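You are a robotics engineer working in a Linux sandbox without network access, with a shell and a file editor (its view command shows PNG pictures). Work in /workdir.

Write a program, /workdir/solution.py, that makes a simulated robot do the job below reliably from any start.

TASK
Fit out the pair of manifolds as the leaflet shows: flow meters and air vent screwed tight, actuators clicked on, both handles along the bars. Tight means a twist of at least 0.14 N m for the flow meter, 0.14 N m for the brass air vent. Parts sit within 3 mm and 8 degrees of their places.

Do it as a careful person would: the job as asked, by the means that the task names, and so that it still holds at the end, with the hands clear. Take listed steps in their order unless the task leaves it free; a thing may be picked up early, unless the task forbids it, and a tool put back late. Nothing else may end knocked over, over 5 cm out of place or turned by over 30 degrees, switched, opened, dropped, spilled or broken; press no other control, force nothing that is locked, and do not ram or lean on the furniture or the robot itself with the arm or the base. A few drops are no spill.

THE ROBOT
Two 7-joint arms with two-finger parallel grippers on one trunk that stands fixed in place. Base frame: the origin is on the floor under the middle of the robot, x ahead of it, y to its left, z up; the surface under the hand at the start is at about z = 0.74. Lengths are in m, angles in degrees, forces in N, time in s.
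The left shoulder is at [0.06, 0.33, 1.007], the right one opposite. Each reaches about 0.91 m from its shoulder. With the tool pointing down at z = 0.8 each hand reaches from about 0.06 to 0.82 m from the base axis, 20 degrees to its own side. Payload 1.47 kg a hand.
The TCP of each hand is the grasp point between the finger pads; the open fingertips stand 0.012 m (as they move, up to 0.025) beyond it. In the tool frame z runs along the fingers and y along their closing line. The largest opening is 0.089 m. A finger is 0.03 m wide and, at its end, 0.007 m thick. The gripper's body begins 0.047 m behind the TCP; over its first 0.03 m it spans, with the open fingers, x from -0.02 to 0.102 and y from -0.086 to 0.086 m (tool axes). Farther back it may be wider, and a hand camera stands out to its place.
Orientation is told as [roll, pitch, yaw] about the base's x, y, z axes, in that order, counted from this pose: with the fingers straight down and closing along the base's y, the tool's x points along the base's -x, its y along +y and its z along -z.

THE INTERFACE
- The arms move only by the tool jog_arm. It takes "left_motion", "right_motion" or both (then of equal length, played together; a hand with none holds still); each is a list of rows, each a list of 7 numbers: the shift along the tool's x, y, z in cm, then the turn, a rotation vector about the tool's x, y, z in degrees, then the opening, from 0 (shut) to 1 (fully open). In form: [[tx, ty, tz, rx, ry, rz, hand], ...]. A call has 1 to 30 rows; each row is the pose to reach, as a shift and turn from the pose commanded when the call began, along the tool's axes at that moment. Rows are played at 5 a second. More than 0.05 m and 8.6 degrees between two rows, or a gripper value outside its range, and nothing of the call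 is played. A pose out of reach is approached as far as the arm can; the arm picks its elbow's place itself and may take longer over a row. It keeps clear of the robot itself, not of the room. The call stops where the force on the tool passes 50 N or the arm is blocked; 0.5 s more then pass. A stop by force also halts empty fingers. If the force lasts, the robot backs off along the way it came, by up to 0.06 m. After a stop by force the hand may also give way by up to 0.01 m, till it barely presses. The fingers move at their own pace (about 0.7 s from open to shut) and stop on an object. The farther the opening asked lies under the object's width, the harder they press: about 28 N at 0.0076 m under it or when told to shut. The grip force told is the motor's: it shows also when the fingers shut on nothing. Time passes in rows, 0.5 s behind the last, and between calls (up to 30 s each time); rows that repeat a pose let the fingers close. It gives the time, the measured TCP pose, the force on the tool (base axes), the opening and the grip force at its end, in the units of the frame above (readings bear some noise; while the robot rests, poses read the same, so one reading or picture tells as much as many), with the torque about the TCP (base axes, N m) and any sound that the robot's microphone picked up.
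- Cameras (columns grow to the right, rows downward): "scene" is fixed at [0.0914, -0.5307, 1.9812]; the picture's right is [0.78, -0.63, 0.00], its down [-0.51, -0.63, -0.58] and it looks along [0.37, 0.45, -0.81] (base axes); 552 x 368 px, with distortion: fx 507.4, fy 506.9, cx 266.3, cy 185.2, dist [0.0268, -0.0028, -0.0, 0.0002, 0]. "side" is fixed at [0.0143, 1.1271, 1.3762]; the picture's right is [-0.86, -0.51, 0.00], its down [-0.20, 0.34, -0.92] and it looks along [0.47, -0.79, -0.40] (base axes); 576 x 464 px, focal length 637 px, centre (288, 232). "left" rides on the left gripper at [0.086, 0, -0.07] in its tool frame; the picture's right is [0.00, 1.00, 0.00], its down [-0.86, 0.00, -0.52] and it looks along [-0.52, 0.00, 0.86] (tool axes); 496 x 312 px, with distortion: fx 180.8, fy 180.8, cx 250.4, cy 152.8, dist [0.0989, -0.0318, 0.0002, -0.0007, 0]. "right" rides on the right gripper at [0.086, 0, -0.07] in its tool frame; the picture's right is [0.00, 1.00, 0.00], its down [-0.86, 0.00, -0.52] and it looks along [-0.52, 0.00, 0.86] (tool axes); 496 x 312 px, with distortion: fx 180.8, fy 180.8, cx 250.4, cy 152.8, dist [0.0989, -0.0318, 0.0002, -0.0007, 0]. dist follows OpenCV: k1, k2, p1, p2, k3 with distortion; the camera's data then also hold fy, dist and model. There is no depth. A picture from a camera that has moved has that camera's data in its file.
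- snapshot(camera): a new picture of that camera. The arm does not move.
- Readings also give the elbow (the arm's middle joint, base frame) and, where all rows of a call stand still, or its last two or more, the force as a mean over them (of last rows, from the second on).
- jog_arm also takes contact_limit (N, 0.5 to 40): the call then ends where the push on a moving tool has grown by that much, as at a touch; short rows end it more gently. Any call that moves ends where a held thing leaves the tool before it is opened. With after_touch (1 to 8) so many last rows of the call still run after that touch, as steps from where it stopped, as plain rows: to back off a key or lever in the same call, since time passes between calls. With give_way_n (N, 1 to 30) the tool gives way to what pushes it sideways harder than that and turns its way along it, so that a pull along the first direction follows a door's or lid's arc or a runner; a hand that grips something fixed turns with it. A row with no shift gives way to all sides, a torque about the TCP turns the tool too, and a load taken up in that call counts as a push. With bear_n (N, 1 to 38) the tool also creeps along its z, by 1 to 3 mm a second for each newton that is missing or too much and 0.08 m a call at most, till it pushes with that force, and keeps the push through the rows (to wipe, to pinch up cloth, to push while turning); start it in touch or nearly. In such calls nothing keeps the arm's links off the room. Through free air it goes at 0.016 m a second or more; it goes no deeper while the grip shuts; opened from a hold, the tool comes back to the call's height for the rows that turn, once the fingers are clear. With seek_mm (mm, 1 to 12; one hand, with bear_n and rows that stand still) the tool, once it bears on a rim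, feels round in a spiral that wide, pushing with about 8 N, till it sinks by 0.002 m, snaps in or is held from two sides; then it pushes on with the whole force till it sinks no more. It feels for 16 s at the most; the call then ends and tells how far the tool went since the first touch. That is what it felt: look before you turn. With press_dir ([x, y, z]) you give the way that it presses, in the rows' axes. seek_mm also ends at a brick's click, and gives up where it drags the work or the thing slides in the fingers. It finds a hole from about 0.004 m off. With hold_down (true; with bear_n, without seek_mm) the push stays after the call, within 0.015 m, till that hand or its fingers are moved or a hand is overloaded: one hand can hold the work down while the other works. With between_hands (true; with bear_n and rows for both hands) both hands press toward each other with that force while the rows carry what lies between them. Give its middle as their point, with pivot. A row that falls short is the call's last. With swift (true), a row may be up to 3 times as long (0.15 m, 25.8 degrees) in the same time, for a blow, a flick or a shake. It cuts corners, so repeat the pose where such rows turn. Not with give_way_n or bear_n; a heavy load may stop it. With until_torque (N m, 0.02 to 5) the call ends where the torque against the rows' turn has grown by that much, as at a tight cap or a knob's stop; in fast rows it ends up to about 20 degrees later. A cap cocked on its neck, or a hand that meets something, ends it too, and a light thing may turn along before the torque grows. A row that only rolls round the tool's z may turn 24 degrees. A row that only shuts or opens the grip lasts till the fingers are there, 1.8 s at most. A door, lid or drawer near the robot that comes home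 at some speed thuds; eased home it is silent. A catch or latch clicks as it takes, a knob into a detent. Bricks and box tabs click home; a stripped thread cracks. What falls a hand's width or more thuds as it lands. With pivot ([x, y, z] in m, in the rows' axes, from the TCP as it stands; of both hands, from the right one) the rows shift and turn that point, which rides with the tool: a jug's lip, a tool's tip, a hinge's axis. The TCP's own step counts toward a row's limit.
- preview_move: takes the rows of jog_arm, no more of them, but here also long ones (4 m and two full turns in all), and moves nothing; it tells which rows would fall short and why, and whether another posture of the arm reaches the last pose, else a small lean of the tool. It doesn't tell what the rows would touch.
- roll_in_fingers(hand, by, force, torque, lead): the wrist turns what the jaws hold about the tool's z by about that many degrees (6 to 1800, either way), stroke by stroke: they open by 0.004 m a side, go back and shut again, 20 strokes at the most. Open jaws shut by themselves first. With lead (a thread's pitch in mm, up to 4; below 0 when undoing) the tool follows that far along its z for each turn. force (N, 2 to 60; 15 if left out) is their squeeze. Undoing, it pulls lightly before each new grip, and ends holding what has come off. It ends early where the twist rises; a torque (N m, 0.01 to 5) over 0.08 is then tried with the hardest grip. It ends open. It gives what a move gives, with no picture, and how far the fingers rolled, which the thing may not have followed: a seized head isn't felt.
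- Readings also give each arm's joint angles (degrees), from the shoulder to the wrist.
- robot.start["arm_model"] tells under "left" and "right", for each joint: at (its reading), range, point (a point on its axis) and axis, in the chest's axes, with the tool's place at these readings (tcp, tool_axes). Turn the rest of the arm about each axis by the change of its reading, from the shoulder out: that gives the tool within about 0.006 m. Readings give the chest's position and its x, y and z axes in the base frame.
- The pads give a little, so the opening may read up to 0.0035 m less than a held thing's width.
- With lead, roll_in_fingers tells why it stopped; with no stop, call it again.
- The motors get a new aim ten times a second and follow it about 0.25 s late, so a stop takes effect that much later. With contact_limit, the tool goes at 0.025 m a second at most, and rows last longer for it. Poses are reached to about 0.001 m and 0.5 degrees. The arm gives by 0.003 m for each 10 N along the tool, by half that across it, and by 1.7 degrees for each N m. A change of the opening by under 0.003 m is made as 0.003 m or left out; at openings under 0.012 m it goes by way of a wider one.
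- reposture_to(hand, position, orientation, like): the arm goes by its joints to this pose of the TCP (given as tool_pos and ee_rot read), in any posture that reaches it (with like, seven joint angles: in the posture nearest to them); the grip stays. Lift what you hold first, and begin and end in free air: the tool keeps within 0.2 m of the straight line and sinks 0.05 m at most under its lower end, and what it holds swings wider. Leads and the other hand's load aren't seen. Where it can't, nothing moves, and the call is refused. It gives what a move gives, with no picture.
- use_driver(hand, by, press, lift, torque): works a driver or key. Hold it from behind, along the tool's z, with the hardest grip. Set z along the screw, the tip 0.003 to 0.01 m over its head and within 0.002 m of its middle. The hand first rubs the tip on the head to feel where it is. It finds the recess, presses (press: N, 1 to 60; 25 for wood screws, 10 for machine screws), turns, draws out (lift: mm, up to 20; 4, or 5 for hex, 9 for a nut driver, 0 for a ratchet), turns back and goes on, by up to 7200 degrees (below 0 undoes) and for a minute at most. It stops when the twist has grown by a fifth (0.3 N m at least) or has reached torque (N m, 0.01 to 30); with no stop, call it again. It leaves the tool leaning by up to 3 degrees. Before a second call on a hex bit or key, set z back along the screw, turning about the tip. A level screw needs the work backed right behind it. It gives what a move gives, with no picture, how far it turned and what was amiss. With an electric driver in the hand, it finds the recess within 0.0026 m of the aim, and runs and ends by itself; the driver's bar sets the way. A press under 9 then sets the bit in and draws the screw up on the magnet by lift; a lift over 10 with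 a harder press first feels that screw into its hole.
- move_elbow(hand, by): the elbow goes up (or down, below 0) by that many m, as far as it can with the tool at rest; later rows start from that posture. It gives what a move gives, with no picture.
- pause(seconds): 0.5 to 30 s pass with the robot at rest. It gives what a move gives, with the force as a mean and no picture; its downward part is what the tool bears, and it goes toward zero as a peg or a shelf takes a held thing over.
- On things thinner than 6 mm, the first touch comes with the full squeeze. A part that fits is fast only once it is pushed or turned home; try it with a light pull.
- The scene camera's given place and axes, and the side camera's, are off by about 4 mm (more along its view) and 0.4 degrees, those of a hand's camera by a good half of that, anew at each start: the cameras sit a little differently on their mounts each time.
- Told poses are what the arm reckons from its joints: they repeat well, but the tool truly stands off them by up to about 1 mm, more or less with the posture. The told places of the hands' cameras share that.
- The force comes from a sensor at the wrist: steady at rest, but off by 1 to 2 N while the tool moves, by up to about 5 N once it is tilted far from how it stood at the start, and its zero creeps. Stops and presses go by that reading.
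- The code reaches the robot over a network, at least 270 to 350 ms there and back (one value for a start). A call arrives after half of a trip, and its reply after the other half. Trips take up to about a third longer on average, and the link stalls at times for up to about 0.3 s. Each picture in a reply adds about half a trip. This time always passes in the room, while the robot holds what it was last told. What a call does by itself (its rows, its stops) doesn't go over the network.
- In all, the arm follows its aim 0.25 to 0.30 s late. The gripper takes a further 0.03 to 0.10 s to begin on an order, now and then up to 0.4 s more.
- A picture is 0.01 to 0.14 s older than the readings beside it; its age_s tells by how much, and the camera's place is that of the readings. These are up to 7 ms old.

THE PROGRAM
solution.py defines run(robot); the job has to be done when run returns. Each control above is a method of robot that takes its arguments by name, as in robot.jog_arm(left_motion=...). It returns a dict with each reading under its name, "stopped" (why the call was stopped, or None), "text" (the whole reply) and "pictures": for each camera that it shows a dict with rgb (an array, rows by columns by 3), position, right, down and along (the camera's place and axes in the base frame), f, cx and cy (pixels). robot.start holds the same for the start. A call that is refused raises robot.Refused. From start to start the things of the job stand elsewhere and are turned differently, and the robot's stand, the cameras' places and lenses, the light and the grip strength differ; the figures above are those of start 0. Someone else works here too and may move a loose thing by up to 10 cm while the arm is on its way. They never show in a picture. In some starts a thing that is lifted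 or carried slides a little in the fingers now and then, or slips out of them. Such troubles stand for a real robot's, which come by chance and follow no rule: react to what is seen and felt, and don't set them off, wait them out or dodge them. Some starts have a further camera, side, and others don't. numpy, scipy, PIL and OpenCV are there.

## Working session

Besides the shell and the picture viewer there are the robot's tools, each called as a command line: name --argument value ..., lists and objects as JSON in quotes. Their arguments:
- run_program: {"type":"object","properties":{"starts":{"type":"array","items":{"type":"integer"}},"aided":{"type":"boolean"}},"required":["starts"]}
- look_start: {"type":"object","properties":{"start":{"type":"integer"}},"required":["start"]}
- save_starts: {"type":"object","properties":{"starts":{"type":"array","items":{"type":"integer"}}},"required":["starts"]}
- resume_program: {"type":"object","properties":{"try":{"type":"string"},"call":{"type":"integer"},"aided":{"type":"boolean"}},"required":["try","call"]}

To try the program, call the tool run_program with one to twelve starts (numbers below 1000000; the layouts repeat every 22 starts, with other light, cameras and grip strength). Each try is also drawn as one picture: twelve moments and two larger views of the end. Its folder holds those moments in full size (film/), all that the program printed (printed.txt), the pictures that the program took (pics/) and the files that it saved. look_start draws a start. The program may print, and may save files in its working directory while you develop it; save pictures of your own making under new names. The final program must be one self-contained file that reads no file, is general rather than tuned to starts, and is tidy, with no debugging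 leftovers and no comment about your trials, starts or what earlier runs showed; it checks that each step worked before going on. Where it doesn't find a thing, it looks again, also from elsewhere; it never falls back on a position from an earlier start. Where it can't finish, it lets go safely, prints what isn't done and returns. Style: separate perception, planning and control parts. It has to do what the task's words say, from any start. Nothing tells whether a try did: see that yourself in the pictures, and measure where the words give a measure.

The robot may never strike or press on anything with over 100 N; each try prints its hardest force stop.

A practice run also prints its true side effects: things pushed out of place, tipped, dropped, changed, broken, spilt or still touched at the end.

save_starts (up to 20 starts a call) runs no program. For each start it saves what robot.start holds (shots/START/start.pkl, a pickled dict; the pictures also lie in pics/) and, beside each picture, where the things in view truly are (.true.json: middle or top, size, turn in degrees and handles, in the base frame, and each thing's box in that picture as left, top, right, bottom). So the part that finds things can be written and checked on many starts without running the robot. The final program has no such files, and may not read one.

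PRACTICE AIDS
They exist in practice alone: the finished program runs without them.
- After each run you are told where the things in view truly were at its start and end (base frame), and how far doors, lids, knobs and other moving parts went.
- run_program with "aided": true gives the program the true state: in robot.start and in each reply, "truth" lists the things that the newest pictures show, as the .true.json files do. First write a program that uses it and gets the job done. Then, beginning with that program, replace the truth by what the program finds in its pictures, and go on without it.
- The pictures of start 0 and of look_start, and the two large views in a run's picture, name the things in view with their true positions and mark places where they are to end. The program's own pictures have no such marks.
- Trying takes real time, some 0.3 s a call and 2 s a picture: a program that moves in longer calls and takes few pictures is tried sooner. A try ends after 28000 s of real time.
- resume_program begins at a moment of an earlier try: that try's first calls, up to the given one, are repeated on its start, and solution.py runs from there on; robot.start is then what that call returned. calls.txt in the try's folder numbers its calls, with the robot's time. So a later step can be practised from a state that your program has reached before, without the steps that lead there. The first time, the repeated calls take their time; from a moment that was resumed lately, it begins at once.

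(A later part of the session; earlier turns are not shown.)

View /workdir/v/all_scene0.png

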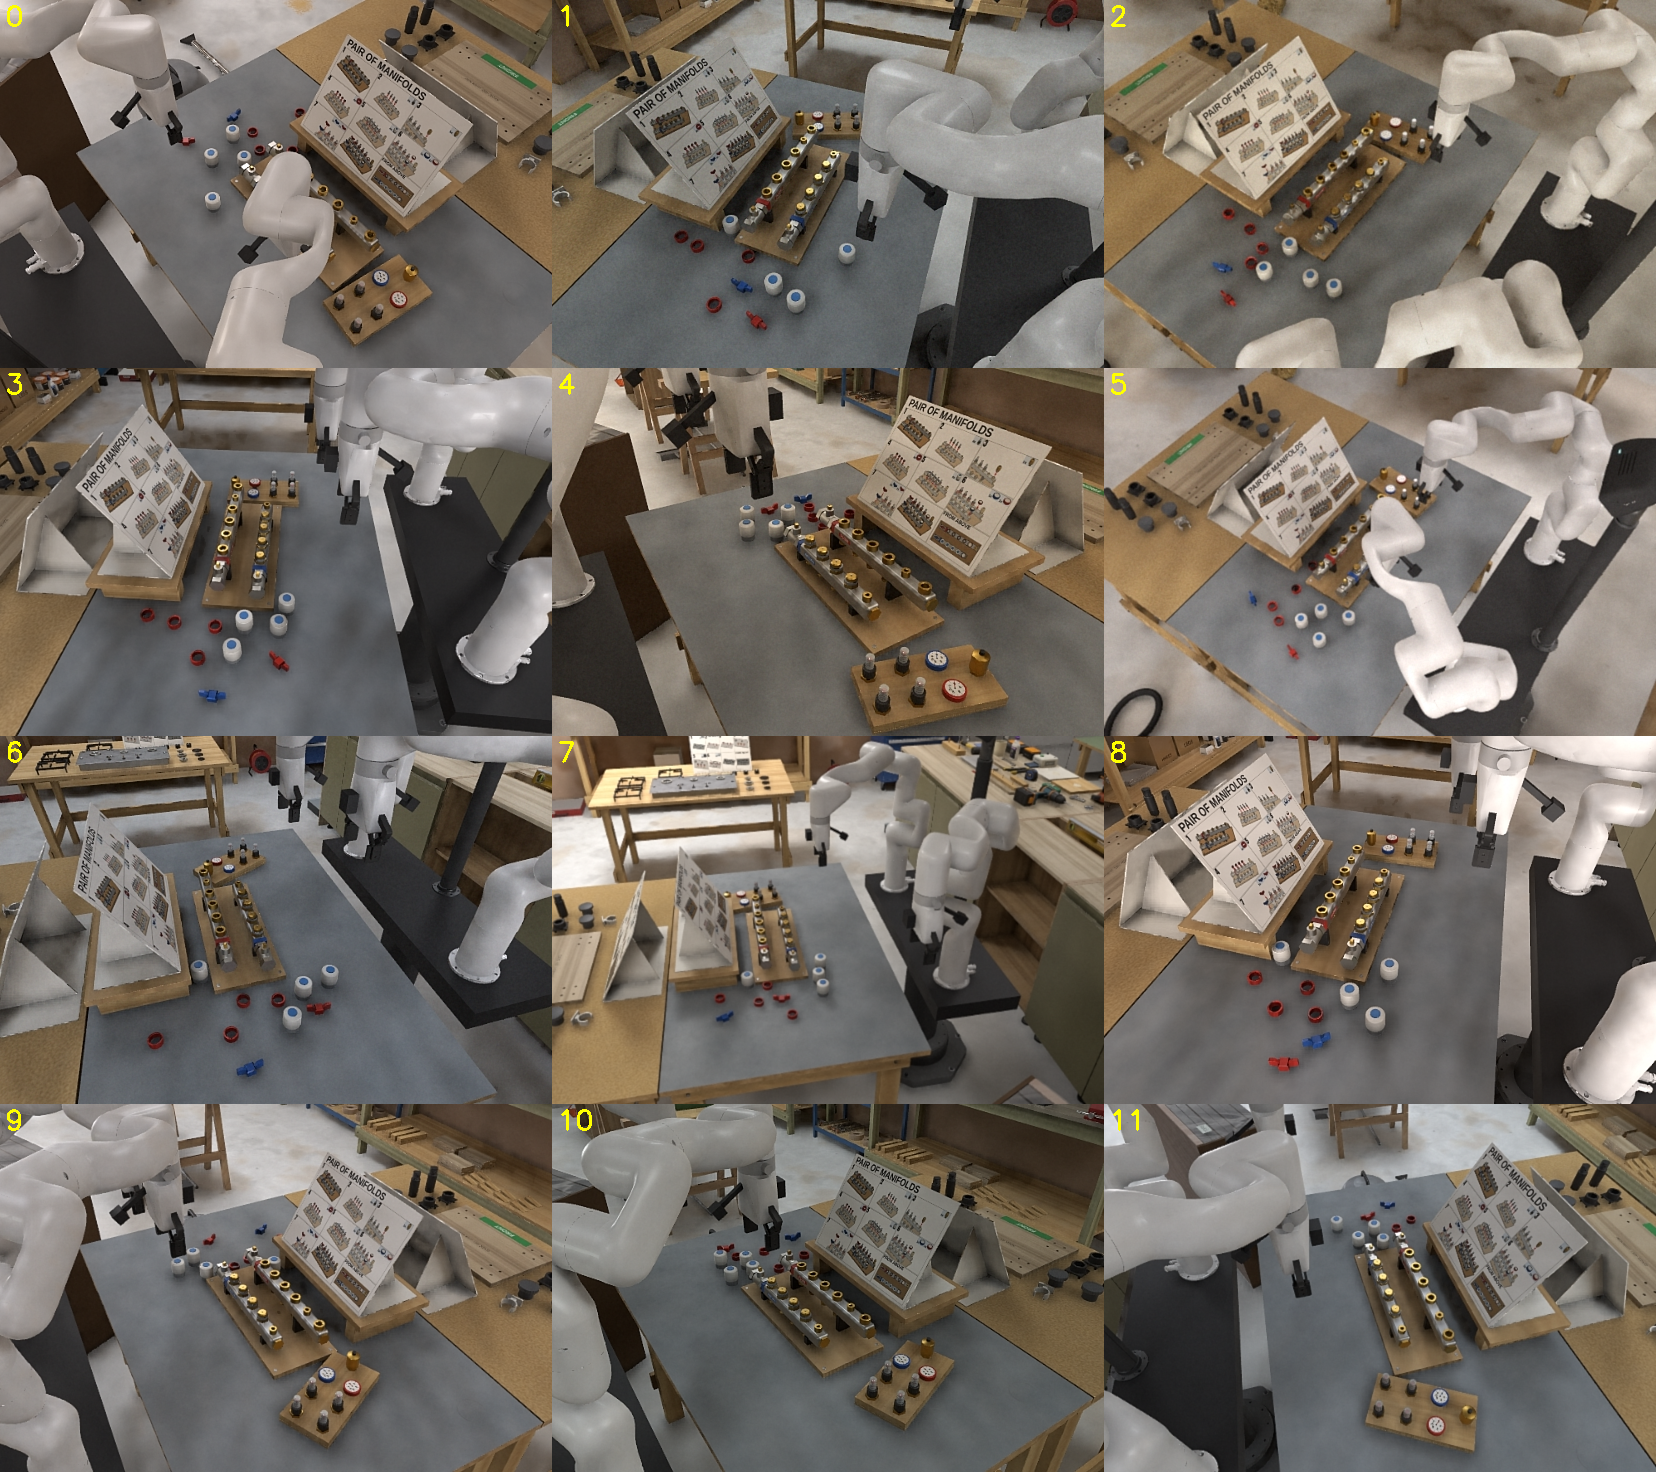

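View /workdir/v/all_scene1.png

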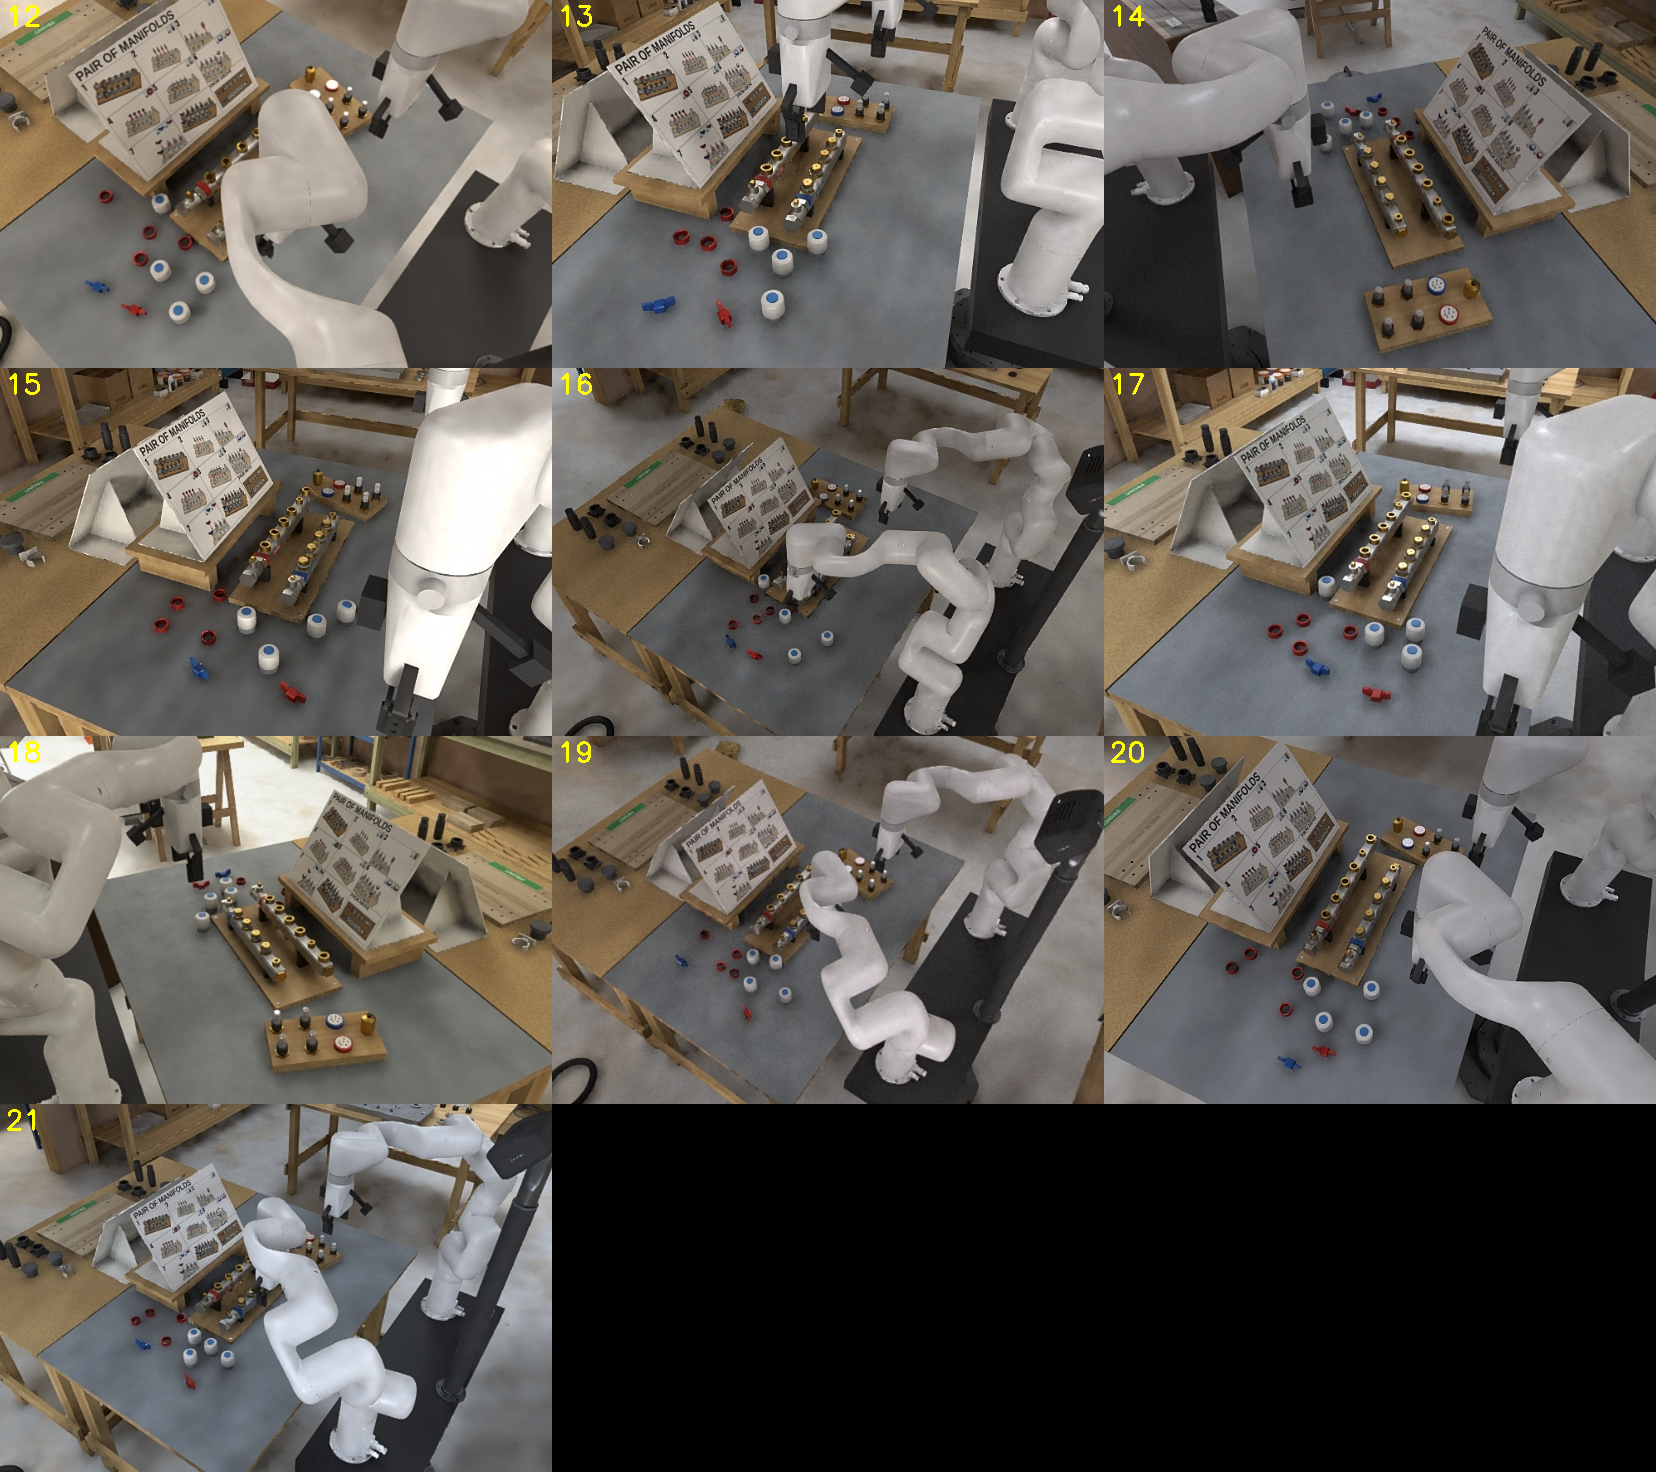

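```bash
cd /workdir; python3 - <<'E'
import json,glob,collections,pickle,numpy as np
for s in range(22):
    T=json.load(open(f'/workdir/shots/{s}/pics/000_scene.true.json'))['things']
    st=pickle.load(open(f'shots/{s}/start.pkl','rb'))
    print('==',s,st['left_tool_pos'],st['left_ee_rot'],st['right_tool_pos'],st['right_ee_rot'],st['chest position'],st['chest axes'][0],list(st['pictures']), [ (round(st['pictures'][c]['f']),st['pictures'][c]['rgb'].shape) for c in ('left','right')])
    print('   ',st['left_joint angles'],st['right_joint angles'])
    for n in ['flow meter','red lock ring','valve actuator','red thermometer','blue thermometer','red butterfly handle','blue butterfly handle']:
        print('     ',n,[(*t['centre'],t['yaw']) for t in T if t['name']==n])
E
```

```text
== 0 [0.3984, 0.2353, 1.1067] [0.0, 0.0, 0.1] [0.4351, -0.1581, 1.0479] [0.1, -0.1, 0.1] [0.0001, 0.0, 1.0069] [1.0, 0.0004, 0.0] ['scene', 'right', 'left', 'side'] [(181, (312, 496, 3)), (181, (312, 496, 3))]
    [84.7, -41.3, -45.0, 115.4, -28.0, 95.7, -135.2] [84.2, -22.2, -50.3, 116.8, -17.3, 78.3, -140.3]
      flow meter [(0.54, -0.254, 0.785, -96.0), (0.605, -0.261, 0.785, -81.0), (0.532, -0.324, 0.785, -66.0), (0.597, -0.331, 0.785, -51.0)]
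      red lock ring [(0.703, 0.276, 0.747, -96.0), (0.731, 0.348, 0.747, -91.0), (0.781, 0.209, 0.747, -95.0), (0.906, 0.318, 0.747, -67.0)]
      valve actuator [(0.471, 0.195, 0.766, -103.0), (0.561, 0.33, 0.766, -62.0), (0.633, 0.261, 0.766, -73.0), (0.668, 0.368, 0.766, -113.0)]
      red thermometer [(0.667, -0.339, 0.764, -96.0)]
      blue thermometer [(0.674, -0.269, 0.764, -96.0)]
      red butterfly handle [(0.542, 0.448, 0.752, -39.0)]
      blue butterfly handle [(0.724, 0.44, 0.752, 9.0)]
== 1 [0.3884, 0.2518, 1.0583] [0.0, 0.0, 0.0] [0.373, -0.5803, 1.0896] [-0.1, 0.0, 0.0] [0.0001, -0.0001, 1.007] [1.0, 0.0004, 0.0] ['scene', 'right', 'left', 'side'] [(181, (312, 496, 3)), (181, (312, 496, 3))]
    [34.9, -29.1, -16.7, 127.9, -8.1, 80.2, -158.4] [-49.3, -15.3, 9.1, 112.4, 2.3, 82.6, 139.2]
      flow meter [(0.602, -0.34, 0.785, -67.0), (0.662, -0.314, 0.785, -52.0), (0.63, -0.404, 0.785, -37.0), (0.69, -0.379, 0.785, -22.0)]
      red lock ring [(0.691, 0.262, 0.747, -93.0), (0.697, 0.408, 0.747, -92.0), (0.892, 0.277, 0.747, -121.0), (0.834, 0.286, 0.747, -112.0)]
      valve actuator [(0.453, 0.168, 0.766, -90.0), (0.517, 0.335, 0.766, -75.0), (0.775, 0.204, 0.766, -115.0), (0.585, 0.316, 0.766, -104.0)]
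      red thermometer [(0.754, -0.351, 0.764, -67.0)]
      blue thermometer [(0.726, -0.287, 0.764, -67.0)]
      red butterfly handle [(0.584, 0.405, 0.752, -13.0)]
      blue butterfly handle [(0.66, 0.343, 0.752, -4.0)]
== 2 [0.3123, 0.6411, 1.0409] [0.0, 0.0, 0.0] [0.3822, -0.085, 1.0757] [0.0, -0.1, 0.1] [0.0001, -0.0001, 1.0071] [1.0, 0.0, 0.0] ['scene', 'right', 'left', 'side'] [(181, (312, 496, 3)), (181, (312, 496, 3))]
    [-31.4, -16.0, -17.2, 120.5, -4.8, 74.9, 133.3] [46.0, -14.6, -7.5, 114.1, -2.0, 80.3, -141.0]
      flow meter [(0.542, -0.277, 0.785, -84.0), (0.607, -0.271, 0.785, -69.0), (0.549, -0.347, 0.785, -54.0), (0.614, -0.34, 0.785, -39.0)]
      red lock ring [(0.736, 0.305, 0.747, -116.0), (0.73, 0.36, 0.747, -90.0), (0.905, 0.272, 0.747, -107.0), (0.812, 0.276, 0.747, -94.0)]
      valve actuator [(0.548, 0.307, 0.766, -75.0), (0.477, 0.293, 0.766, -56.0), (0.663, 0.262, 0.766, -83.0), (0.67, 0.363, 0.766, -67.0)]
      red thermometer [(0.683, -0.334, 0.764, -84.0)]
      blue thermometer [(0.676, -0.264, 0.764, -84.0)]
      red butterfly handle [(0.703, 0.479, 0.752, -7.0)]
      blue butterfly handle [(0.785, 0.418, 0.752, 18.0)]
== 3 [0.4165, 0.2014, 1.0724] [0.0, 0.0, 0.1] [0.4533, -0.0946, 1.0325] [0.0, 0.0, 0.0] [0.0, 0.0, 1.0071] [1.0, 0.0, 0.0] ['scene', 'right', 'left', 'side'] [(181, (312, 496, 3)), (181, (312, 496, 3))]
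    [85.2, -34.1, -48.6, 117.8, -25.0, 86.7, -136.4] [30.6, -4.0, 0.3, 110.7, 0.0, 73.3, -149.1]
      flow meter [(0.528, -0.255, 0.785, -88.0), (0.593, -0.253, 0.785, -73.0), (0.53, -0.325, 0.785, -58.0), (0.595, -0.323, 0.785, -43.0)]
      red lock ring [(0.702, 0.297, 0.747, -68.0), (0.727, 0.386, 0.747, -93.0), (0.807, 0.293, 0.747, -73.0), (0.882, 0.276, 0.747, -88.0)]
      valve actuator [(0.527, 0.228, 0.766, -89.0), (0.544, 0.297, 0.766, -79.0), (0.629, 0.29, 0.766, -104.0), (0.647, 0.373, 0.766, -82.0)]
      red thermometer [(0.665, -0.321, 0.764, -88.0)]
      blue thermometer [(0.663, -0.251, 0.764, -88.0)]
      red butterfly handle [(0.538, 0.385, 0.752, -41.0)]
      blue butterfly handle [(0.675, 0.474, 0.752, -3.0)]
== 4 [0.3948, 0.242, 1.1337] [0.1, -0.1, 0.1] [0.3768, -0.1062, 1.1372] [-0.1, 0.1, -0.1] [0.0001, -0.0001, 1.0071] [1.0, 0.0, 0.0] ['scene', 'right', 'left', 'side'] [(181, (312, 496, 3)), (181, (312, 496, 3))]
    [86.0, -41.6, -43.9, 110.9, -28.0, 100.4, -135.1] [47.3, -16.1, -9.8, 105.3, -2.7, 90.7, -142.0]
      flow meter [(0.514, -0.261, 0.785, -107.0), (0.576, -0.281, 0.785, -92.0), (0.493, -0.328, 0.785, -77.0), (0.555, -0.348, 0.785, -62.0)]
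      red lock ring [(0.73, 0.256, 0.747, -119.0), (0.732, 0.32, 0.747, -98.0), (0.838, 0.282, 0.747, -72.0), (0.753, 0.381, 0.747, -71.0)]
      valve actuator [(0.523, 0.324, 0.766, -97.0), (0.556, 0.4, 0.766, -72.0), (0.591, 0.281, 0.766, -76.0), (0.662, 0.346, 0.766, -95.0)]
      red thermometer [(0.622, -0.368, 0.764, -107.0)]
      blue thermometer [(0.643, -0.301, 0.764, -107.0)]
      red butterfly handle [(0.638, 0.424, 0.752, 6.0)]
      blue butterfly handle [(0.76, 0.434, 0.752, -12.0)]
== 5 [0.3659, 0.2829, 1.1316] [0.0, 0.0, -0.1] [0.4482, -0.1163, 1.0367] [0.0, 0.0, 0.0] [-0.0, -0.0001, 1.007] [1.0, 0.0, 0.0] ['scene', 'right', 'left', 'side'] [(181, (312, 496, 3)), (181, (312, 496, 3))]
    [66.1, -42.1, -34.4, 116.9, -22.6, 99.1, -144.6] [36.4, -7.1, -7.1, 113.1, -0.9, 73.8, -150.4]
      flow meter [(0.548, -0.228, 0.785, -96.0), (0.612, -0.235, 0.785, -81.0), (0.54, -0.297, 0.785, -66.0), (0.604, -0.305, 0.785, -51.0)]
      red lock ring [(0.724, 0.213, 0.747, -58.0), (0.678, 0.458, 0.747, -127.0), (0.71, 0.325, 0.747, -63.0), (0.735, 0.427, 0.747, -89.0)]
      valve actuator [(0.479, 0.321, 0.766, -95.0), (0.512, 0.442, 0.766, -73.0), (0.573, 0.353, 0.766, -111.0), (0.605, 0.42, 0.766, -85.0)]
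      red thermometer [(0.674, -0.313, 0.764, -96.0)]
      blue thermometer [(0.682, -0.243, 0.764, -96.0)]
      red butterfly handle [(0.563, 0.52, 0.752, -15.0)]
      blue butterfly handle [(0.808, 0.445, 0.752, -29.0)]
== 6 [0.4046, 0.2254, 1.1019] [0.0, -0.1, 0.1] [0.4479, -0.1139, 1.0451] [-0.1, 0.1, 0.1] [0.0, 0.0001, 1.0068] [1.0, 0.0, 0.0] ['scene', 'right', 'left', 'side'] [(181, (312, 496, 3)), (181, (312, 496, 3))]
    [85.0, -39.1, -46.0, 115.3, -27.1, 93.6, -135.6] [37.2, -6.8, -7.6, 111.5, -0.9, 75.4, -150.2]
      flow meter [(0.486, -0.364, 0.785, -61.0), (0.542, -0.332, 0.785, -46.0), (0.52, -0.425, 0.785, -31.0), (0.577, -0.393, 0.785, -16.0)]
      red lock ring [(0.686, 0.28, 0.747, -116.0), (0.603, 0.301, 0.747, -77.0), (0.734, 0.363, 0.747, -55.0), (0.898, 0.332, 0.747, -117.0)]
      valve actuator [(0.538, 0.298, 0.766, -83.0), (0.46, 0.28, 0.766, -85.0), (0.777, 0.172, 0.766, -91.0), (0.594, 0.376, 0.766, -82.0)]
      red thermometer [(0.638, -0.359, 0.764, -61.0)]
      blue thermometer [(0.603, -0.298, 0.764, -61.0)]
      red butterfly handle [(0.518, 0.353, 0.752, -7.0)]
      blue butterfly handle [(0.712, 0.455, 0.752, 7.0)]
== 7 [0.3242, 0.6311, 1.1365] [0.0, 0.0, 0.0] [0.4454, -0.1259, 1.0308] [0.0, -0.1, 0.0] [-0.0001, -0.0, 1.007] [1.0, 0.0, 0.0] ['scene', 'right', 'left', 'side'] [(181, (312, 496, 3)), (181, (312, 496, 3))]
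    [-45.2, -13.5, -3.0, 103.3, -0.7, 90.3, 131.9] [46.1, -8.7, -16.9, 115.5, -2.7, 72.8, -149.9]
      flow meter [(0.616, -0.297, 0.785, -81.0), (0.68, -0.287, 0.785, -66.0), (0.627, -0.367, 0.785, -51.0), (0.691, -0.357, 0.785, -36.0)]
      red lock ring [(0.708, 0.254, 0.747, -103.0), (0.643, 0.409, 0.747, -106.0), (0.872, 0.286, 0.747, -115.0), (0.745, 0.33, 0.747, -108.0)]
      valve actuator [(0.505, 0.183, 0.766, -66.0), (0.526, 0.258, 0.766, -99.0), (0.773, 0.231, 0.766, -89.0), (0.524, 0.323, 0.766, -104.0)]
      red thermometer [(0.76, -0.346, 0.764, -81.0)]
      blue thermometer [(0.749, -0.277, 0.764, -81.0)]
      red butterfly handle [(0.667, 0.33, 0.752, -8.0)]
      blue butterfly handle [(0.859, 0.381, 0.752, 20.0)]
== 8 [0.3556, 0.1639, 1.1179] [0.0, 0.0, 0.0] [0.4292, -0.1748, 1.0415] [-0.1, -0.1, -0.1] [0.0001, -0.0, 1.0069] [1.0, 0.0004, 0.0] ['scene', 'right', 'left', 'side'] [(181, (312, 496, 3)), (181, (312, 496, 3))]
    [60.8, -28.8, -22.6, 116.7, -10.7, 90.2, -139.2] [82.2, -25.5, -49.1, 119.8, -19.5, 78.2, -139.8]
      flow meter [(0.505, -0.325, 0.785, -87.0), (0.57, -0.322, 0.785, -72.0), (0.508, -0.395, 0.785, -57.0), (0.573, -0.392, 0.785, -42.0)]
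      red lock ring [(0.686, 0.283, 0.747, -87.0), (0.64, 0.348, 0.747, -76.0), (0.732, 0.357, 0.747, -104.0), (0.819, 0.289, 0.747, -98.0)]
      valve actuator [(0.51, 0.196, 0.766, -92.0), (0.506, 0.34, 0.766, -62.0), (0.782, 0.212, 0.766, -101.0), (0.578, 0.292, 0.766, -71.0)]
      red thermometer [(0.643, -0.389, 0.764, -87.0)]
      blue thermometer [(0.64, -0.319, 0.764, -87.0)]
      red butterfly handle [(0.657, 0.473, 0.752, 14.0)]
      blue butterfly handle [(0.613, 0.409, 0.752, 34.0)]
== 9 [0.3867, 0.2536, 1.0599] [0.1, -0.1, -0.1] [0.3835, -0.0799, 1.1332] [0.0, 0.0, 0.0] [0.0001, -0.0001, 1.007] [1.0, 0.0, 0.0] ['scene', 'right', 'left', 'side'] [(181, (312, 496, 3)), (181, (312, 496, 3))]
    [81.3, -47.7, -45.3, 125.9, -31.9, 91.5, -134.0] [42.8, -12.1, -4.3, 102.4, -0.9, 89.7, -141.4]
      flow meter [(0.549, -0.345, 0.785, -63.0), (0.607, -0.316, 0.785, -48.0), (0.581, -0.407, 0.785, -33.0), (0.639, -0.378, 0.785, -18.0)]
      red lock ring [(0.73, 0.28, 0.747, -116.0), (0.67, 0.263, 0.747, -89.0), (0.89, 0.282, 0.747, -86.0), (0.883, 0.343, 0.747, -104.0)]
      valve actuator [(0.499, 0.314, 0.766, -96.0), (0.564, 0.348, 0.766, -87.0), (0.773, 0.185, 0.766, -65.0), (0.572, 0.255, 0.766, -75.0)]
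      red thermometer [(0.701, -0.347, 0.764, -63.0)]
      blue thermometer [(0.67, -0.284, 0.764, -63.0)]
      red butterfly handle [(0.655, 0.439, 0.752, 27.0)]
      blue butterfly handle [(0.844, 0.418, 0.752, 23.0)]
== 10 [0.4027, 0.2278, 1.093] [0.0, 0.1, 0.0] [0.4844, -0.0869, 1.099] [0.0, 0.0, -0.1] [-0.0001, -0.0001, 1.0071] [1.0, 0.0, 0.0] ['scene', 'right', 'left', 'side'] [(181, (312, 496, 3)), (181, (312, 496, 3))]
    [54.2, -27.2, -28.5, 118.4, -12.6, 86.1, -150.6] [21.4, 2.6, 8.7, 92.3, -0.4, 85.2, -149.7]
      flow meter [(0.608, -0.343, 0.785, -70.0), (0.669, -0.321, 0.785, -55.0), (0.631, -0.409, 0.785, -40.0), (0.693, -0.387, 0.785, -25.0)]
      red lock ring [(0.715, 0.274, 0.747, -115.0), (0.633, 0.416, 0.747, -80.0), (0.828, 0.301, 0.747, -127.0), (0.726, 0.396, 0.747, -118.0)]
      valve actuator [(0.556, 0.291, 0.766, -81.0), (0.57, 0.399, 0.766, -92.0), (0.627, 0.282, 0.766, -72.0), (0.636, 0.348, 0.766, -96.0)]
      red thermometer [(0.758, -0.363, 0.764, -70.0)]
      blue thermometer [(0.735, -0.297, 0.764, -70.0)]
      red butterfly handle [(0.624, 0.482, 0.752, -15.0)]
      blue butterfly handle [(0.858, 0.426, 0.752, -11.0)]
== 11 [0.3828, 0.26, 1.0991] [0.0, -0.1, 0.1] [0.3785, -0.1006, 1.0746] [0.0, 0.0, 0.0] [0.0002, -0.0001, 1.007] [1.0, 0.0004, 0.0] ['scene', 'right', 'left', 'side'] [(181, (312, 496, 3)), (181, (312, 496, 3))]
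    [83.1, -47.9, -43.1, 119.5, -30.9, 98.0, -133.8] [47.6, -17.1, -10.1, 116.5, -3.0, 80.4, -141.5]
      flow meter [(0.527, -0.24, 0.785, -119.0), (0.583, -0.271, 0.785, -104.0), (0.492, -0.301, 0.785, -89.0), (0.549, -0.332, 0.785, -74.0)]
      red lock ring [(0.736, 0.252, 0.747, -61.0), (0.741, 0.338, 0.747, -99.0), (0.878, 0.285, 0.747, -108.0), (0.807, 0.368, 0.747, -105.0)]
      valve actuator [(0.589, 0.29, 0.766, -61.0), (0.534, 0.389, 0.766, -113.0), (0.667, 0.258, 0.766, -83.0), (0.656, 0.335, 0.766, -80.0)]
      red thermometer [(0.61, -0.367, 0.764, -119.0)]
      blue thermometer [(0.644, -0.306, 0.764, -119.0)]
      red butterfly handle [(0.657, 0.422, 0.752, 13.0)]
      blue butterfly handle [(0.747, 0.47, 0.752, -20.0)]
== 12 [0.3581, 0.1594, 1.1112] [0.0, 0.1, 0.1] [0.354, -0.1668, 1.0938] [-0.1, 0.0, 0.0] [-0.0001, 0.0001, 1.007] [1.0, 0.0, 0.0] ['scene', 'right', 'left', 'side'] [(181, (312, 496, 3)), (181, (312, 496, 3))]
    [60.9, -28.1, -22.7, 117.2, -10.5, 89.0, -139.1] [63.3, -30.9, -24.9, 121.5, -12.5, 87.1, -137.8]
      flow meter [(0.523, -0.339, 0.785, -105.0), (0.586, -0.355, 0.785, -90.0), (0.505, -0.407, 0.785, -75.0), (0.568, -0.423, 0.785, -60.0)]
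      red lock ring [(0.617, 0.208, 0.747, -67.0), (0.669, 0.307, 0.747, -118.0), (0.706, 0.245, 0.747, -86.0), (0.872, 0.25, 0.747, -52.0)]
      valve actuator [(0.5, 0.252, 0.766, -105.0), (0.496, 0.337, 0.766, -100.0), (0.732, 0.176, 0.766, -57.0), (0.6, 0.299, 0.766, -67.0)]
      red thermometer [(0.636, -0.441, 0.764, -105.0)]
      blue thermometer [(0.654, -0.373, 0.764, -105.0)]
      red butterfly handle [(0.585, 0.397, 0.752, 23.0)]
      blue butterfly handle [(0.692, 0.416, 0.752, 22.0)]
== 13 [0.5084, 0.3852, 1.0713] [-0.1, 0.0, 0.1] [0.4628, 0.0114, 1.068] [0.0, 0.0, 0.0] [0.0, 0.0001, 1.007] [1.0, 0.0, 0.0] ['scene', 'right', 'left', 'side'] [(181, (312, 496, 3)), (181, (312, 496, 3))]
    [-87.9, -19.9, 69.1, 105.1, 18.8, 82.7, 157.6] [32.5, 10.0, 8.8, 88.3, -1.5, 81.9, -138.7]
      flow meter [(0.481, -0.161, 0.785, -89.0), (0.546, -0.161, 0.785, -74.0), (0.482, -0.231, 0.785, -59.0), (0.547, -0.231, 0.785, -44.0)]
      red lock ring [(0.728, 0.346, 0.747, -99.0), (0.646, 0.486, 0.747, -120.0), (0.786, 0.445, 0.747, -79.0), (0.721, 0.441, 0.747, -88.0)]
      valve actuator [(0.491, 0.379, 0.766, -60.0), (0.539, 0.454, 0.766, -120.0), (0.612, 0.411, 0.766, -75.0), (0.515, 0.554, 0.766, -72.0)]
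      red thermometer [(0.617, -0.23, 0.764, -89.0)]
      blue thermometer [(0.616, -0.16, 0.764, -89.0)]
      red butterfly handle [(0.599, 0.592, 0.752, -39.0)]
      blue butterfly handle [(0.724, 0.612, 0.752, 35.0)]
== 14 [0.2757, 0.6671, 1.0745] [-0.1, 0.0, 0.0] [0.3813, -0.0885, 1.0854] [0.0, 0.0, 0.1] [-0.0, 0.0001, 1.0069] [1.0, 0.0004, 0.0] ['scene', 'right', 'left', 'side'] [(181, (312, 496, 3)), (181, (312, 496, 3))]
    [-57.9, -15.2, 0.4, 115.0, 0.1, 80.2, 122.5] [45.0, -14.9, -7.0, 112.9, -1.8, 82.0, -141.5]
      flow meter [(0.497, -0.192, 0.785, -93.0), (0.562, -0.196, 0.785, -78.0), (0.493, -0.262, 0.785, -63.0), (0.558, -0.265, 0.785, -48.0)]
      red lock ring [(0.782, 0.33, 0.747, -97.0), (0.742, 0.474, 0.747, -105.0), (0.849, 0.393, 0.747, -119.0), (0.765, 0.407, 0.747, -117.0)]
      valve actuator [(0.513, 0.35, 0.766, -60.0), (0.562, 0.512, 0.766, -102.0), (0.593, 0.408, 0.766, -64.0), (0.667, 0.421, 0.766, -63.0)]
      red thermometer [(0.628, -0.269, 0.764, -93.0)]
      blue thermometer [(0.632, -0.2, 0.764, -93.0)]
      red butterfly handle [(0.646, 0.501, 0.752, -33.0)]
      blue butterfly handle [(0.74, 0.552, 0.752, 7.0)]
== 15 [0.3214, 0.6333, 1.1244] [0.0, 0.0, 0.0] [0.3844, -0.0743, 1.0759] [-0.1, 0.1, 0.0] [-0.0002, 0.0002, 1.007] [1.0, 0.0, 0.0] ['scene', 'right', 'left', 'side'] [(181, (312, 496, 3)), (181, (312, 496, 3))]
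    [-43.2, -14.1, -5.1, 105.8, -1.3, 88.3, 131.9] [39.1, -12.7, -0.8, 112.4, -0.2, 80.4, -141.6]
      flow meter [(0.549, -0.285, 0.785, -106.0), (0.611, -0.303, 0.785, -91.0), (0.529, -0.352, 0.785, -76.0), (0.592, -0.37, 0.785, -61.0)]
      red lock ring [(0.778, 0.23, 0.747, -81.0), (0.857, 0.296, 0.747, -125.0), (0.734, 0.362, 0.747, -73.0), (0.851, 0.373, 0.747, -96.0)]
      valve actuator [(0.473, 0.185, 0.766, -101.0), (0.52, 0.255, 0.766, -69.0), (0.672, 0.296, 0.766, -92.0), (0.581, 0.379, 0.766, -92.0)]
      red thermometer [(0.659, -0.39, 0.764, -106.0)]
      blue thermometer [(0.678, -0.323, 0.764, -106.0)]
      red butterfly handle [(0.509, 0.428, 0.752, -15.0)]
      blue butterfly handle [(0.706, 0.45, 0.752, -26.0)]
== 16 [0.4999, 0.3483, 1.0576] [0.0, 0.0, 0.1] [0.45, -0.1079, 1.0528] [0.0, 0.1, 0.0] [-0.0001, 0.0, 1.007] [1.0, 0.0, 0.0] ['scene', 'right', 'left', 'side'] [(181, (312, 496, 3)), (181, (312, 496, 3))]
    [-84.8, -27.6, 67.0, 109.2, 25.4, 83.0, 156.5] [31.0, -5.9, -1.3, 109.3, -0.1, 76.7, -150.2]
      flow meter [(0.7, -0.301, 0.785, -89.0), (0.765, -0.3, 0.785, -74.0), (0.701, -0.371, 0.785, -59.0), (0.766, -0.37, 0.785, -44.0)]
      red lock ring [(0.69, 0.285, 0.747, -83.0), (0.705, 0.339, 0.747, -100.0), (0.77, 0.273, 0.747, -88.0), (0.764, 0.403, 0.747, -72.0)]
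      valve actuator [(0.45, 0.281, 0.766, -52.0), (0.504, 0.397, 0.766, -51.0), (0.775, 0.204, 0.766, -127.0), (0.621, 0.286, 0.766, -126.0)]
      red thermometer [(0.836, -0.368, 0.764, -89.0)]
      blue thermometer [(0.835, -0.298, 0.764, -89.0)]
      red butterfly handle [(0.623, 0.457, 0.752, 7.0)]
      blue butterfly handle [(0.721, 0.463, 0.752, -19.0)]
== 17 [0.3203, 0.6344, 1.14] [0.0, 0.0, 0.0] [0.4342, -0.1605, 1.0446] [0.2, -0.1, -0.2] [0.0001, -0.0001, 1.0069] [1.0, 0.0004, 0.0] ['scene', 'right', 'left', 'side'] [(181, (312, 496, 3)), (181, (312, 496, 3))]
    [-38.5, -13.6, -9.1, 102.5, -2.1, 90.9, 132.6] [85.8, -23.8, -51.4, 117.6, -18.7, 78.2, -139.0]
      flow meter [(0.556, -0.332, 0.785, -78.0), (0.62, -0.319, 0.785, -63.0), (0.57, -0.401, 0.785, -48.0), (0.634, -0.387, 0.785, -33.0)]
      red lock ring [(0.662, 0.296, 0.747, -78.0), (0.744, 0.383, 0.747, -87.0), (0.781, 0.305, 0.747, -87.0), (0.823, 0.362, 0.747, -103.0)]
      valve actuator [(0.522, 0.25, 0.766, -121.0), (0.504, 0.326, 0.766, -124.0), (0.772, 0.2, 0.766, -86.0), (0.601, 0.299, 0.766, -88.0)]
      red thermometer [(0.703, -0.373, 0.764, -78.0)]
      blue thermometer [(0.688, -0.305, 0.764, -78.0)]
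      red butterfly handle [(0.541, 0.428, 0.752, 10.0)]
      blue butterfly handle [(0.681, 0.418, 0.752, -7.0)]
== 18 [0.364, 0.1441, 1.1234] [0.0, 0.0, 0.0] [0.3533, -0.1698, 1.135] [0.0, 0.0, 0.0] [-0.0001, 0.0001, 1.0069] [1.0, 0.0, 0.0] ['scene', 'right', 'left', 'side'] [(181, (312, 496, 3)), (181, (312, 496, 3))]
    [60.5, -24.7, -21.7, 113.1, -8.9, 89.9, -139.4] [65.1, -29.9, -25.1, 113.9, -12.3, 93.6, -137.8]
      flow meter [(0.476, -0.335, 0.785, -107.0), (0.538, -0.355, 0.785, -92.0), (0.455, -0.402, 0.785, -77.0), (0.517, -0.422, 0.785, -62.0)]
      red lock ring [(0.731, 0.154, 0.747, -84.0), (0.686, 0.352, 0.747, -71.0), (0.794, 0.222, 0.747, -98.0), (0.824, 0.283, 0.747, -59.0)]
      valve actuator [(0.473, 0.145, 0.766, -75.0), (0.534, 0.237, 0.766, -78.0), (0.605, 0.243, 0.766, -81.0), (0.615, 0.31, 0.766, -96.0)]
      red thermometer [(0.584, -0.443, 0.764, -107.0)]
      blue thermometer [(0.605, -0.376, 0.764, -107.0)]
      red butterfly handle [(0.552, 0.38, 0.752, -8.0)]
      blue butterfly handle [(0.647, 0.418, 0.752, 3.0)]
== 19 [0.4115, 0.2118, 1.0572] [0.0, -0.1, 0.1] [0.3795, -0.0986, 1.0978] [-0.1, 0.0, 0.0] [-0.0002, 0.0001, 1.0071] [1.0, 0.0004, 0.0] ['scene', 'right', 'left', 'side'] [(181, (312, 496, 3)), (181, (312, 496, 3))]
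    [78.2, -33.4, -45.4, 121.9, -23.3, 83.4, -139.2] [52.9, -16.6, -14.1, 111.9, -4.1, 84.2, -140.3]
      flow meter [(0.482, -0.228, 0.785, -104.0), (0.545, -0.244, 0.785, -89.0), (0.465, -0.296, 0.785, -74.0), (0.528, -0.312, 0.785, -59.0)]
      red lock ring [(0.726, 0.296, 0.747, -88.0), (0.738, 0.367, 0.747, -93.0), (0.681, 0.363, 0.747, -99.0), (0.88, 0.296, 0.747, -115.0)]
      valve actuator [(0.58, 0.255, 0.766, -84.0), (0.475, 0.343, 0.766, -125.0), (0.659, 0.282, 0.766, -60.0), (0.597, 0.375, 0.766, -109.0)]
      red thermometer [(0.596, -0.329, 0.764, -104.0)]
      blue thermometer [(0.613, -0.261, 0.764, -104.0)]
      red butterfly handle [(0.543, 0.459, 0.752, -32.0)]
      blue butterfly handle [(0.863, 0.43, 0.752, -6.0)]
== 20 [0.4055, 0.2227, 1.0322] [0.0, 0.0, 0.0] [0.3857, -0.0702, 1.0657] [0.0, 0.0, 0.0] [-0.0002, -0.0002, 1.007] [1.0, 0.0, 0.0] ['scene', 'right', 'left', 'side'] [(181, (312, 496, 3)), (181, (312, 496, 3))]
    [76.6, -36.0, -45.8, 127.2, -25.4, 80.7, -138.8] [39.6, -12.2, -0.9, 113.6, -0.2, 78.6, -141.2]
      flow meter [(0.48, -0.243, 0.785, -104.0), (0.544, -0.258, 0.785, -89.0), (0.464, -0.311, 0.785, -74.0), (0.527, -0.326, 0.785, -59.0)]
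      red lock ring [(0.728, 0.265, 0.747, -80.0), (0.705, 0.366, 0.747, -112.0), (0.877, 0.266, 0.747, -116.0), (0.9, 0.322, 0.747, -91.0)]
      valve actuator [(0.518, 0.238, 0.766, -71.0), (0.49, 0.349, 0.766, -120.0), (0.665, 0.29, 0.766, -68.0), (0.593, 0.361, 0.766, -81.0)]
      red thermometer [(0.595, -0.342, 0.764, -104.0)]
      blue thermometer [(0.612, -0.274, 0.764, -104.0)]
      red butterfly handle [(0.564, 0.421, 0.752, 10.0)]
      blue butterfly handle [(0.629, 0.478, 0.752, 1.0)]
== 21 [0.3898, 0.2496, 1.0801] [0.1, -0.1, 0.1] [0.3824, -0.0844, 1.1209] [-0.2, -0.1, 0.0] [-0.0001, -0.0, 1.0072] [1.0, 0.0004, 0.0] ['scene', 'right', 'left', 'side'] [(181, (312, 496, 3)), (181, (312, 496, 3))]
    [76.1, -41.8, -42.1, 122.4, -26.8, 91.0, -138.3] [39.4, -13.2, -1.7, 105.5, -0.6, 87.8, -142.2]
      flow meter [(0.529, -0.292, 0.785, -106.0), (0.592, -0.31, 0.785, -91.0), (0.51, -0.359, 0.785, -76.0), (0.572, -0.377, 0.785, -61.0)]
      red lock ring [(0.776, 0.241, 0.747, -87.0), (0.744, 0.351, 0.747, -80.0), (0.885, 0.284, 0.747, -83.0), (0.898, 0.34, 0.747, -88.0)]
      valve actuator [(0.514, 0.31, 0.766, -68.0), (0.592, 0.298, 0.766, -60.0), (0.665, 0.295, 0.766, -90.0), (0.617, 0.37, 0.766, -82.0)]
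      red thermometer [(0.64, -0.396, 0.764, -106.0)]
      blue thermometer [(0.659, -0.329, 0.764, -106.0)]
      red butterfly handle [(0.563, 0.436, 0.752, -20.0)]
      blue butterfly handle [(0.791, 0.409, 0.752, 9.0)]
```

look_start --start 3

```text
time: 0.0
left_tool_pos: [0.4165, 0.2014, 1.0724]
left_ee_rot: [0.0, 0.0, 0.1]
left_ft_force: [0.0, 0.0, 0.0]
left_wrist_torque: [0.0, 0.0, 0.0]
left_opening: 0.0887
left_grasp_force: 0.1
left_joint angles: [85.2, -34.1, -48.6, 117.8, -25.0, 86.7, -136.4]
left_elbow: [0.0879, 0.4681, 1.2691]
right_tool_pos: [0.4533, -0.0946, 1.0325]
right_ee_rot: [0.0, 0.0, 0.0]
right_ft_force: [0.0, 0.0, 0.0]
right_wrist_torque: [0.0, 0.0, 0.0]
right_opening: 0.0887
right_grasp_force: 0.0
right_joint angles: [30.6, -4.0, 0.3, 110.7, 0.0, 73.3, -149.1]
right_elbow: [0.0871, -0.314, 1.3032]
chest position: [0.0, 0.0, 1.0071]
chest axes: [[1.0, 0.0, 0.0], [0.0, 1.0, 0.0], [0.0, 0.0, 1.0]]
pictures: runs/003_start3/pics/000_scene.png, runs/003_start3/pics/000_right.png, runs/003_start3/pics/000_left.png, runs/003_start3/pics/000_side.png
```

```bash
cd /workdir; mkdir -p dev; cat > dev/base.py <<'E'
import numpy as np, cv2, pickle, time, os, json
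from scipy.spatial.transform import Rotation as Rot
R0 = np.diag([-1.0, 1.0, -1.0])
def rot(roll=0, pitch=0, yaw=0):
    return Rot.from_euler('xyz', [roll, pitch, yaw], degrees=True).as_matrix() @ R0
class Rob:
    def __init__(s, robot):
        s.r = robot; s.last = dict(robot.start); s.grip = {h: min(1, s.last[h+'_opening']/0.0887) for h in ('left','right')}
        s.n = 0
    def pos(s, h): return np.array(s.last[h+'_tool_pos'])
    def R(s, h): return rot(*s.last[h+'_ee_rot'])
    def call(s, name, v=False, **kw):
        t=time.time()
        out = getattr(s.r, name)(**kw)
        s.last.update(out)
        if v or out.get('stopped'):
            print('>>', name, {k:(x if 'motion' not in k else (len(x),np.round(x[-1],3).tolist())) for k,x in kw.items()}, 'real %.1f'%(time.time()-t), list(out.get('pictures',{})))
            print('\n'.join('    '+l for l in out['text'].split('\n') if not l.startswith('chest') and 'elbow' not in l and (v==2 or not l.startswith('left_' if ('right_motion' in kw or kw.get('hand')=='right') else 'right_'))))
        return out
    def rows(s, h, p, R, g=None, step=0.04, astep=7.0, hold=0):
        p0, Ra = s.pos(h), s.R(h)
        g = s.grip[h] if g is None else g
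        d = Ra.T @ (np.array(p)-p0); rv = Rot.from_matrix(Ra.T @ R).as_rotvec(degrees=True)
        n = int(max(1, np.ceil(np.linalg.norm(d)/step), np.ceil(np.linalg.norm(rv)/astep)))
        rows = [[*(d*100*k/n), *(rv*k/n), g] for k in range(1, n+1)]
        return [[float(x) for x in r] for r in rows + [rows[-1]]*hold]
    def go(s, h, p=None, R=None, g=None, step=0.04, astep=7.0, hold=0, v=False, **kw):
        p = s.pos(h) if p is None else p
        R = s.R(h) if R is None else R
        while True:
            rows = s.rows(h, p, R, g, step, astep, hold)
            if g is not None: s.grip[h] = g
            out = s.call('jog_arm', v=v, **{h+'_motion': rows[:30]}, **kw)
            if len(rows) <= 30 or out['stopped']: return out
    def shot(s, cam, name):
        out = s.call('snapshot', camera=cam)
        pic = out['pictures'][cam]
        pickle.dump({'pic':pic, 'read':{k:v for k,v in s.last.items() if k not in('pictures',)}}, open(f'{name}.pkl','wb'))
        return pic
E
cat > dev/e1.py <<'E'
def run(robot):
    b = Rob(robot)
    print(dir(robot))
    print(robot.start.get('truth'))
    print(os.getcwd(), os.listdir('.'))
    b.go('left', [0.45, 0.40, 1.05], rot(), v=2)
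    b.shot('scene','s0'); b.shot('side','s1')
    b.go('right', [0.62, -0.0, 1.0], rot(), v=2)
    b.shot('right','a0')
    b.go('right', [0.66, -0.0, 0.98], rot(0,-30,0), v=1)
    b.shot('right','a1')
    k=0
    for z in (0.98,1.08):
      for y in (-0.1,0.0,0.1):
        b.go('right', [0.74+(z-0.98)*0.5, y, z], rot(0,-25,0), v=1)
        b.shot('right',f'l{k}'); k+=1
    b.go('right', [0.65, 0.1, 1.0], rot())
    k=0
    for x in (0.60,0.69):
      for y in (0.14,0.0,-0.12):
        b.go('right', [x, y, 0.93], rot(), v=1)
        b.shot('right',f'm{k}'); k+=1
    b.go('right', [0.6, -0.29, 0.93], rot())
    b.go('right', [0.6, -0.29, 0.87], rot())
    b.shot('right','r0')
    b.go('right', [0.7, -0.29, 0.86], rot())
    b.shot('right','r1')
    b.go('left', [0.62, 0.36, 0.86], rot())
    b.shot('left','p0')
E
cat dev/base.py dev/e1.py > solution.py
```

```text
(no output)
```

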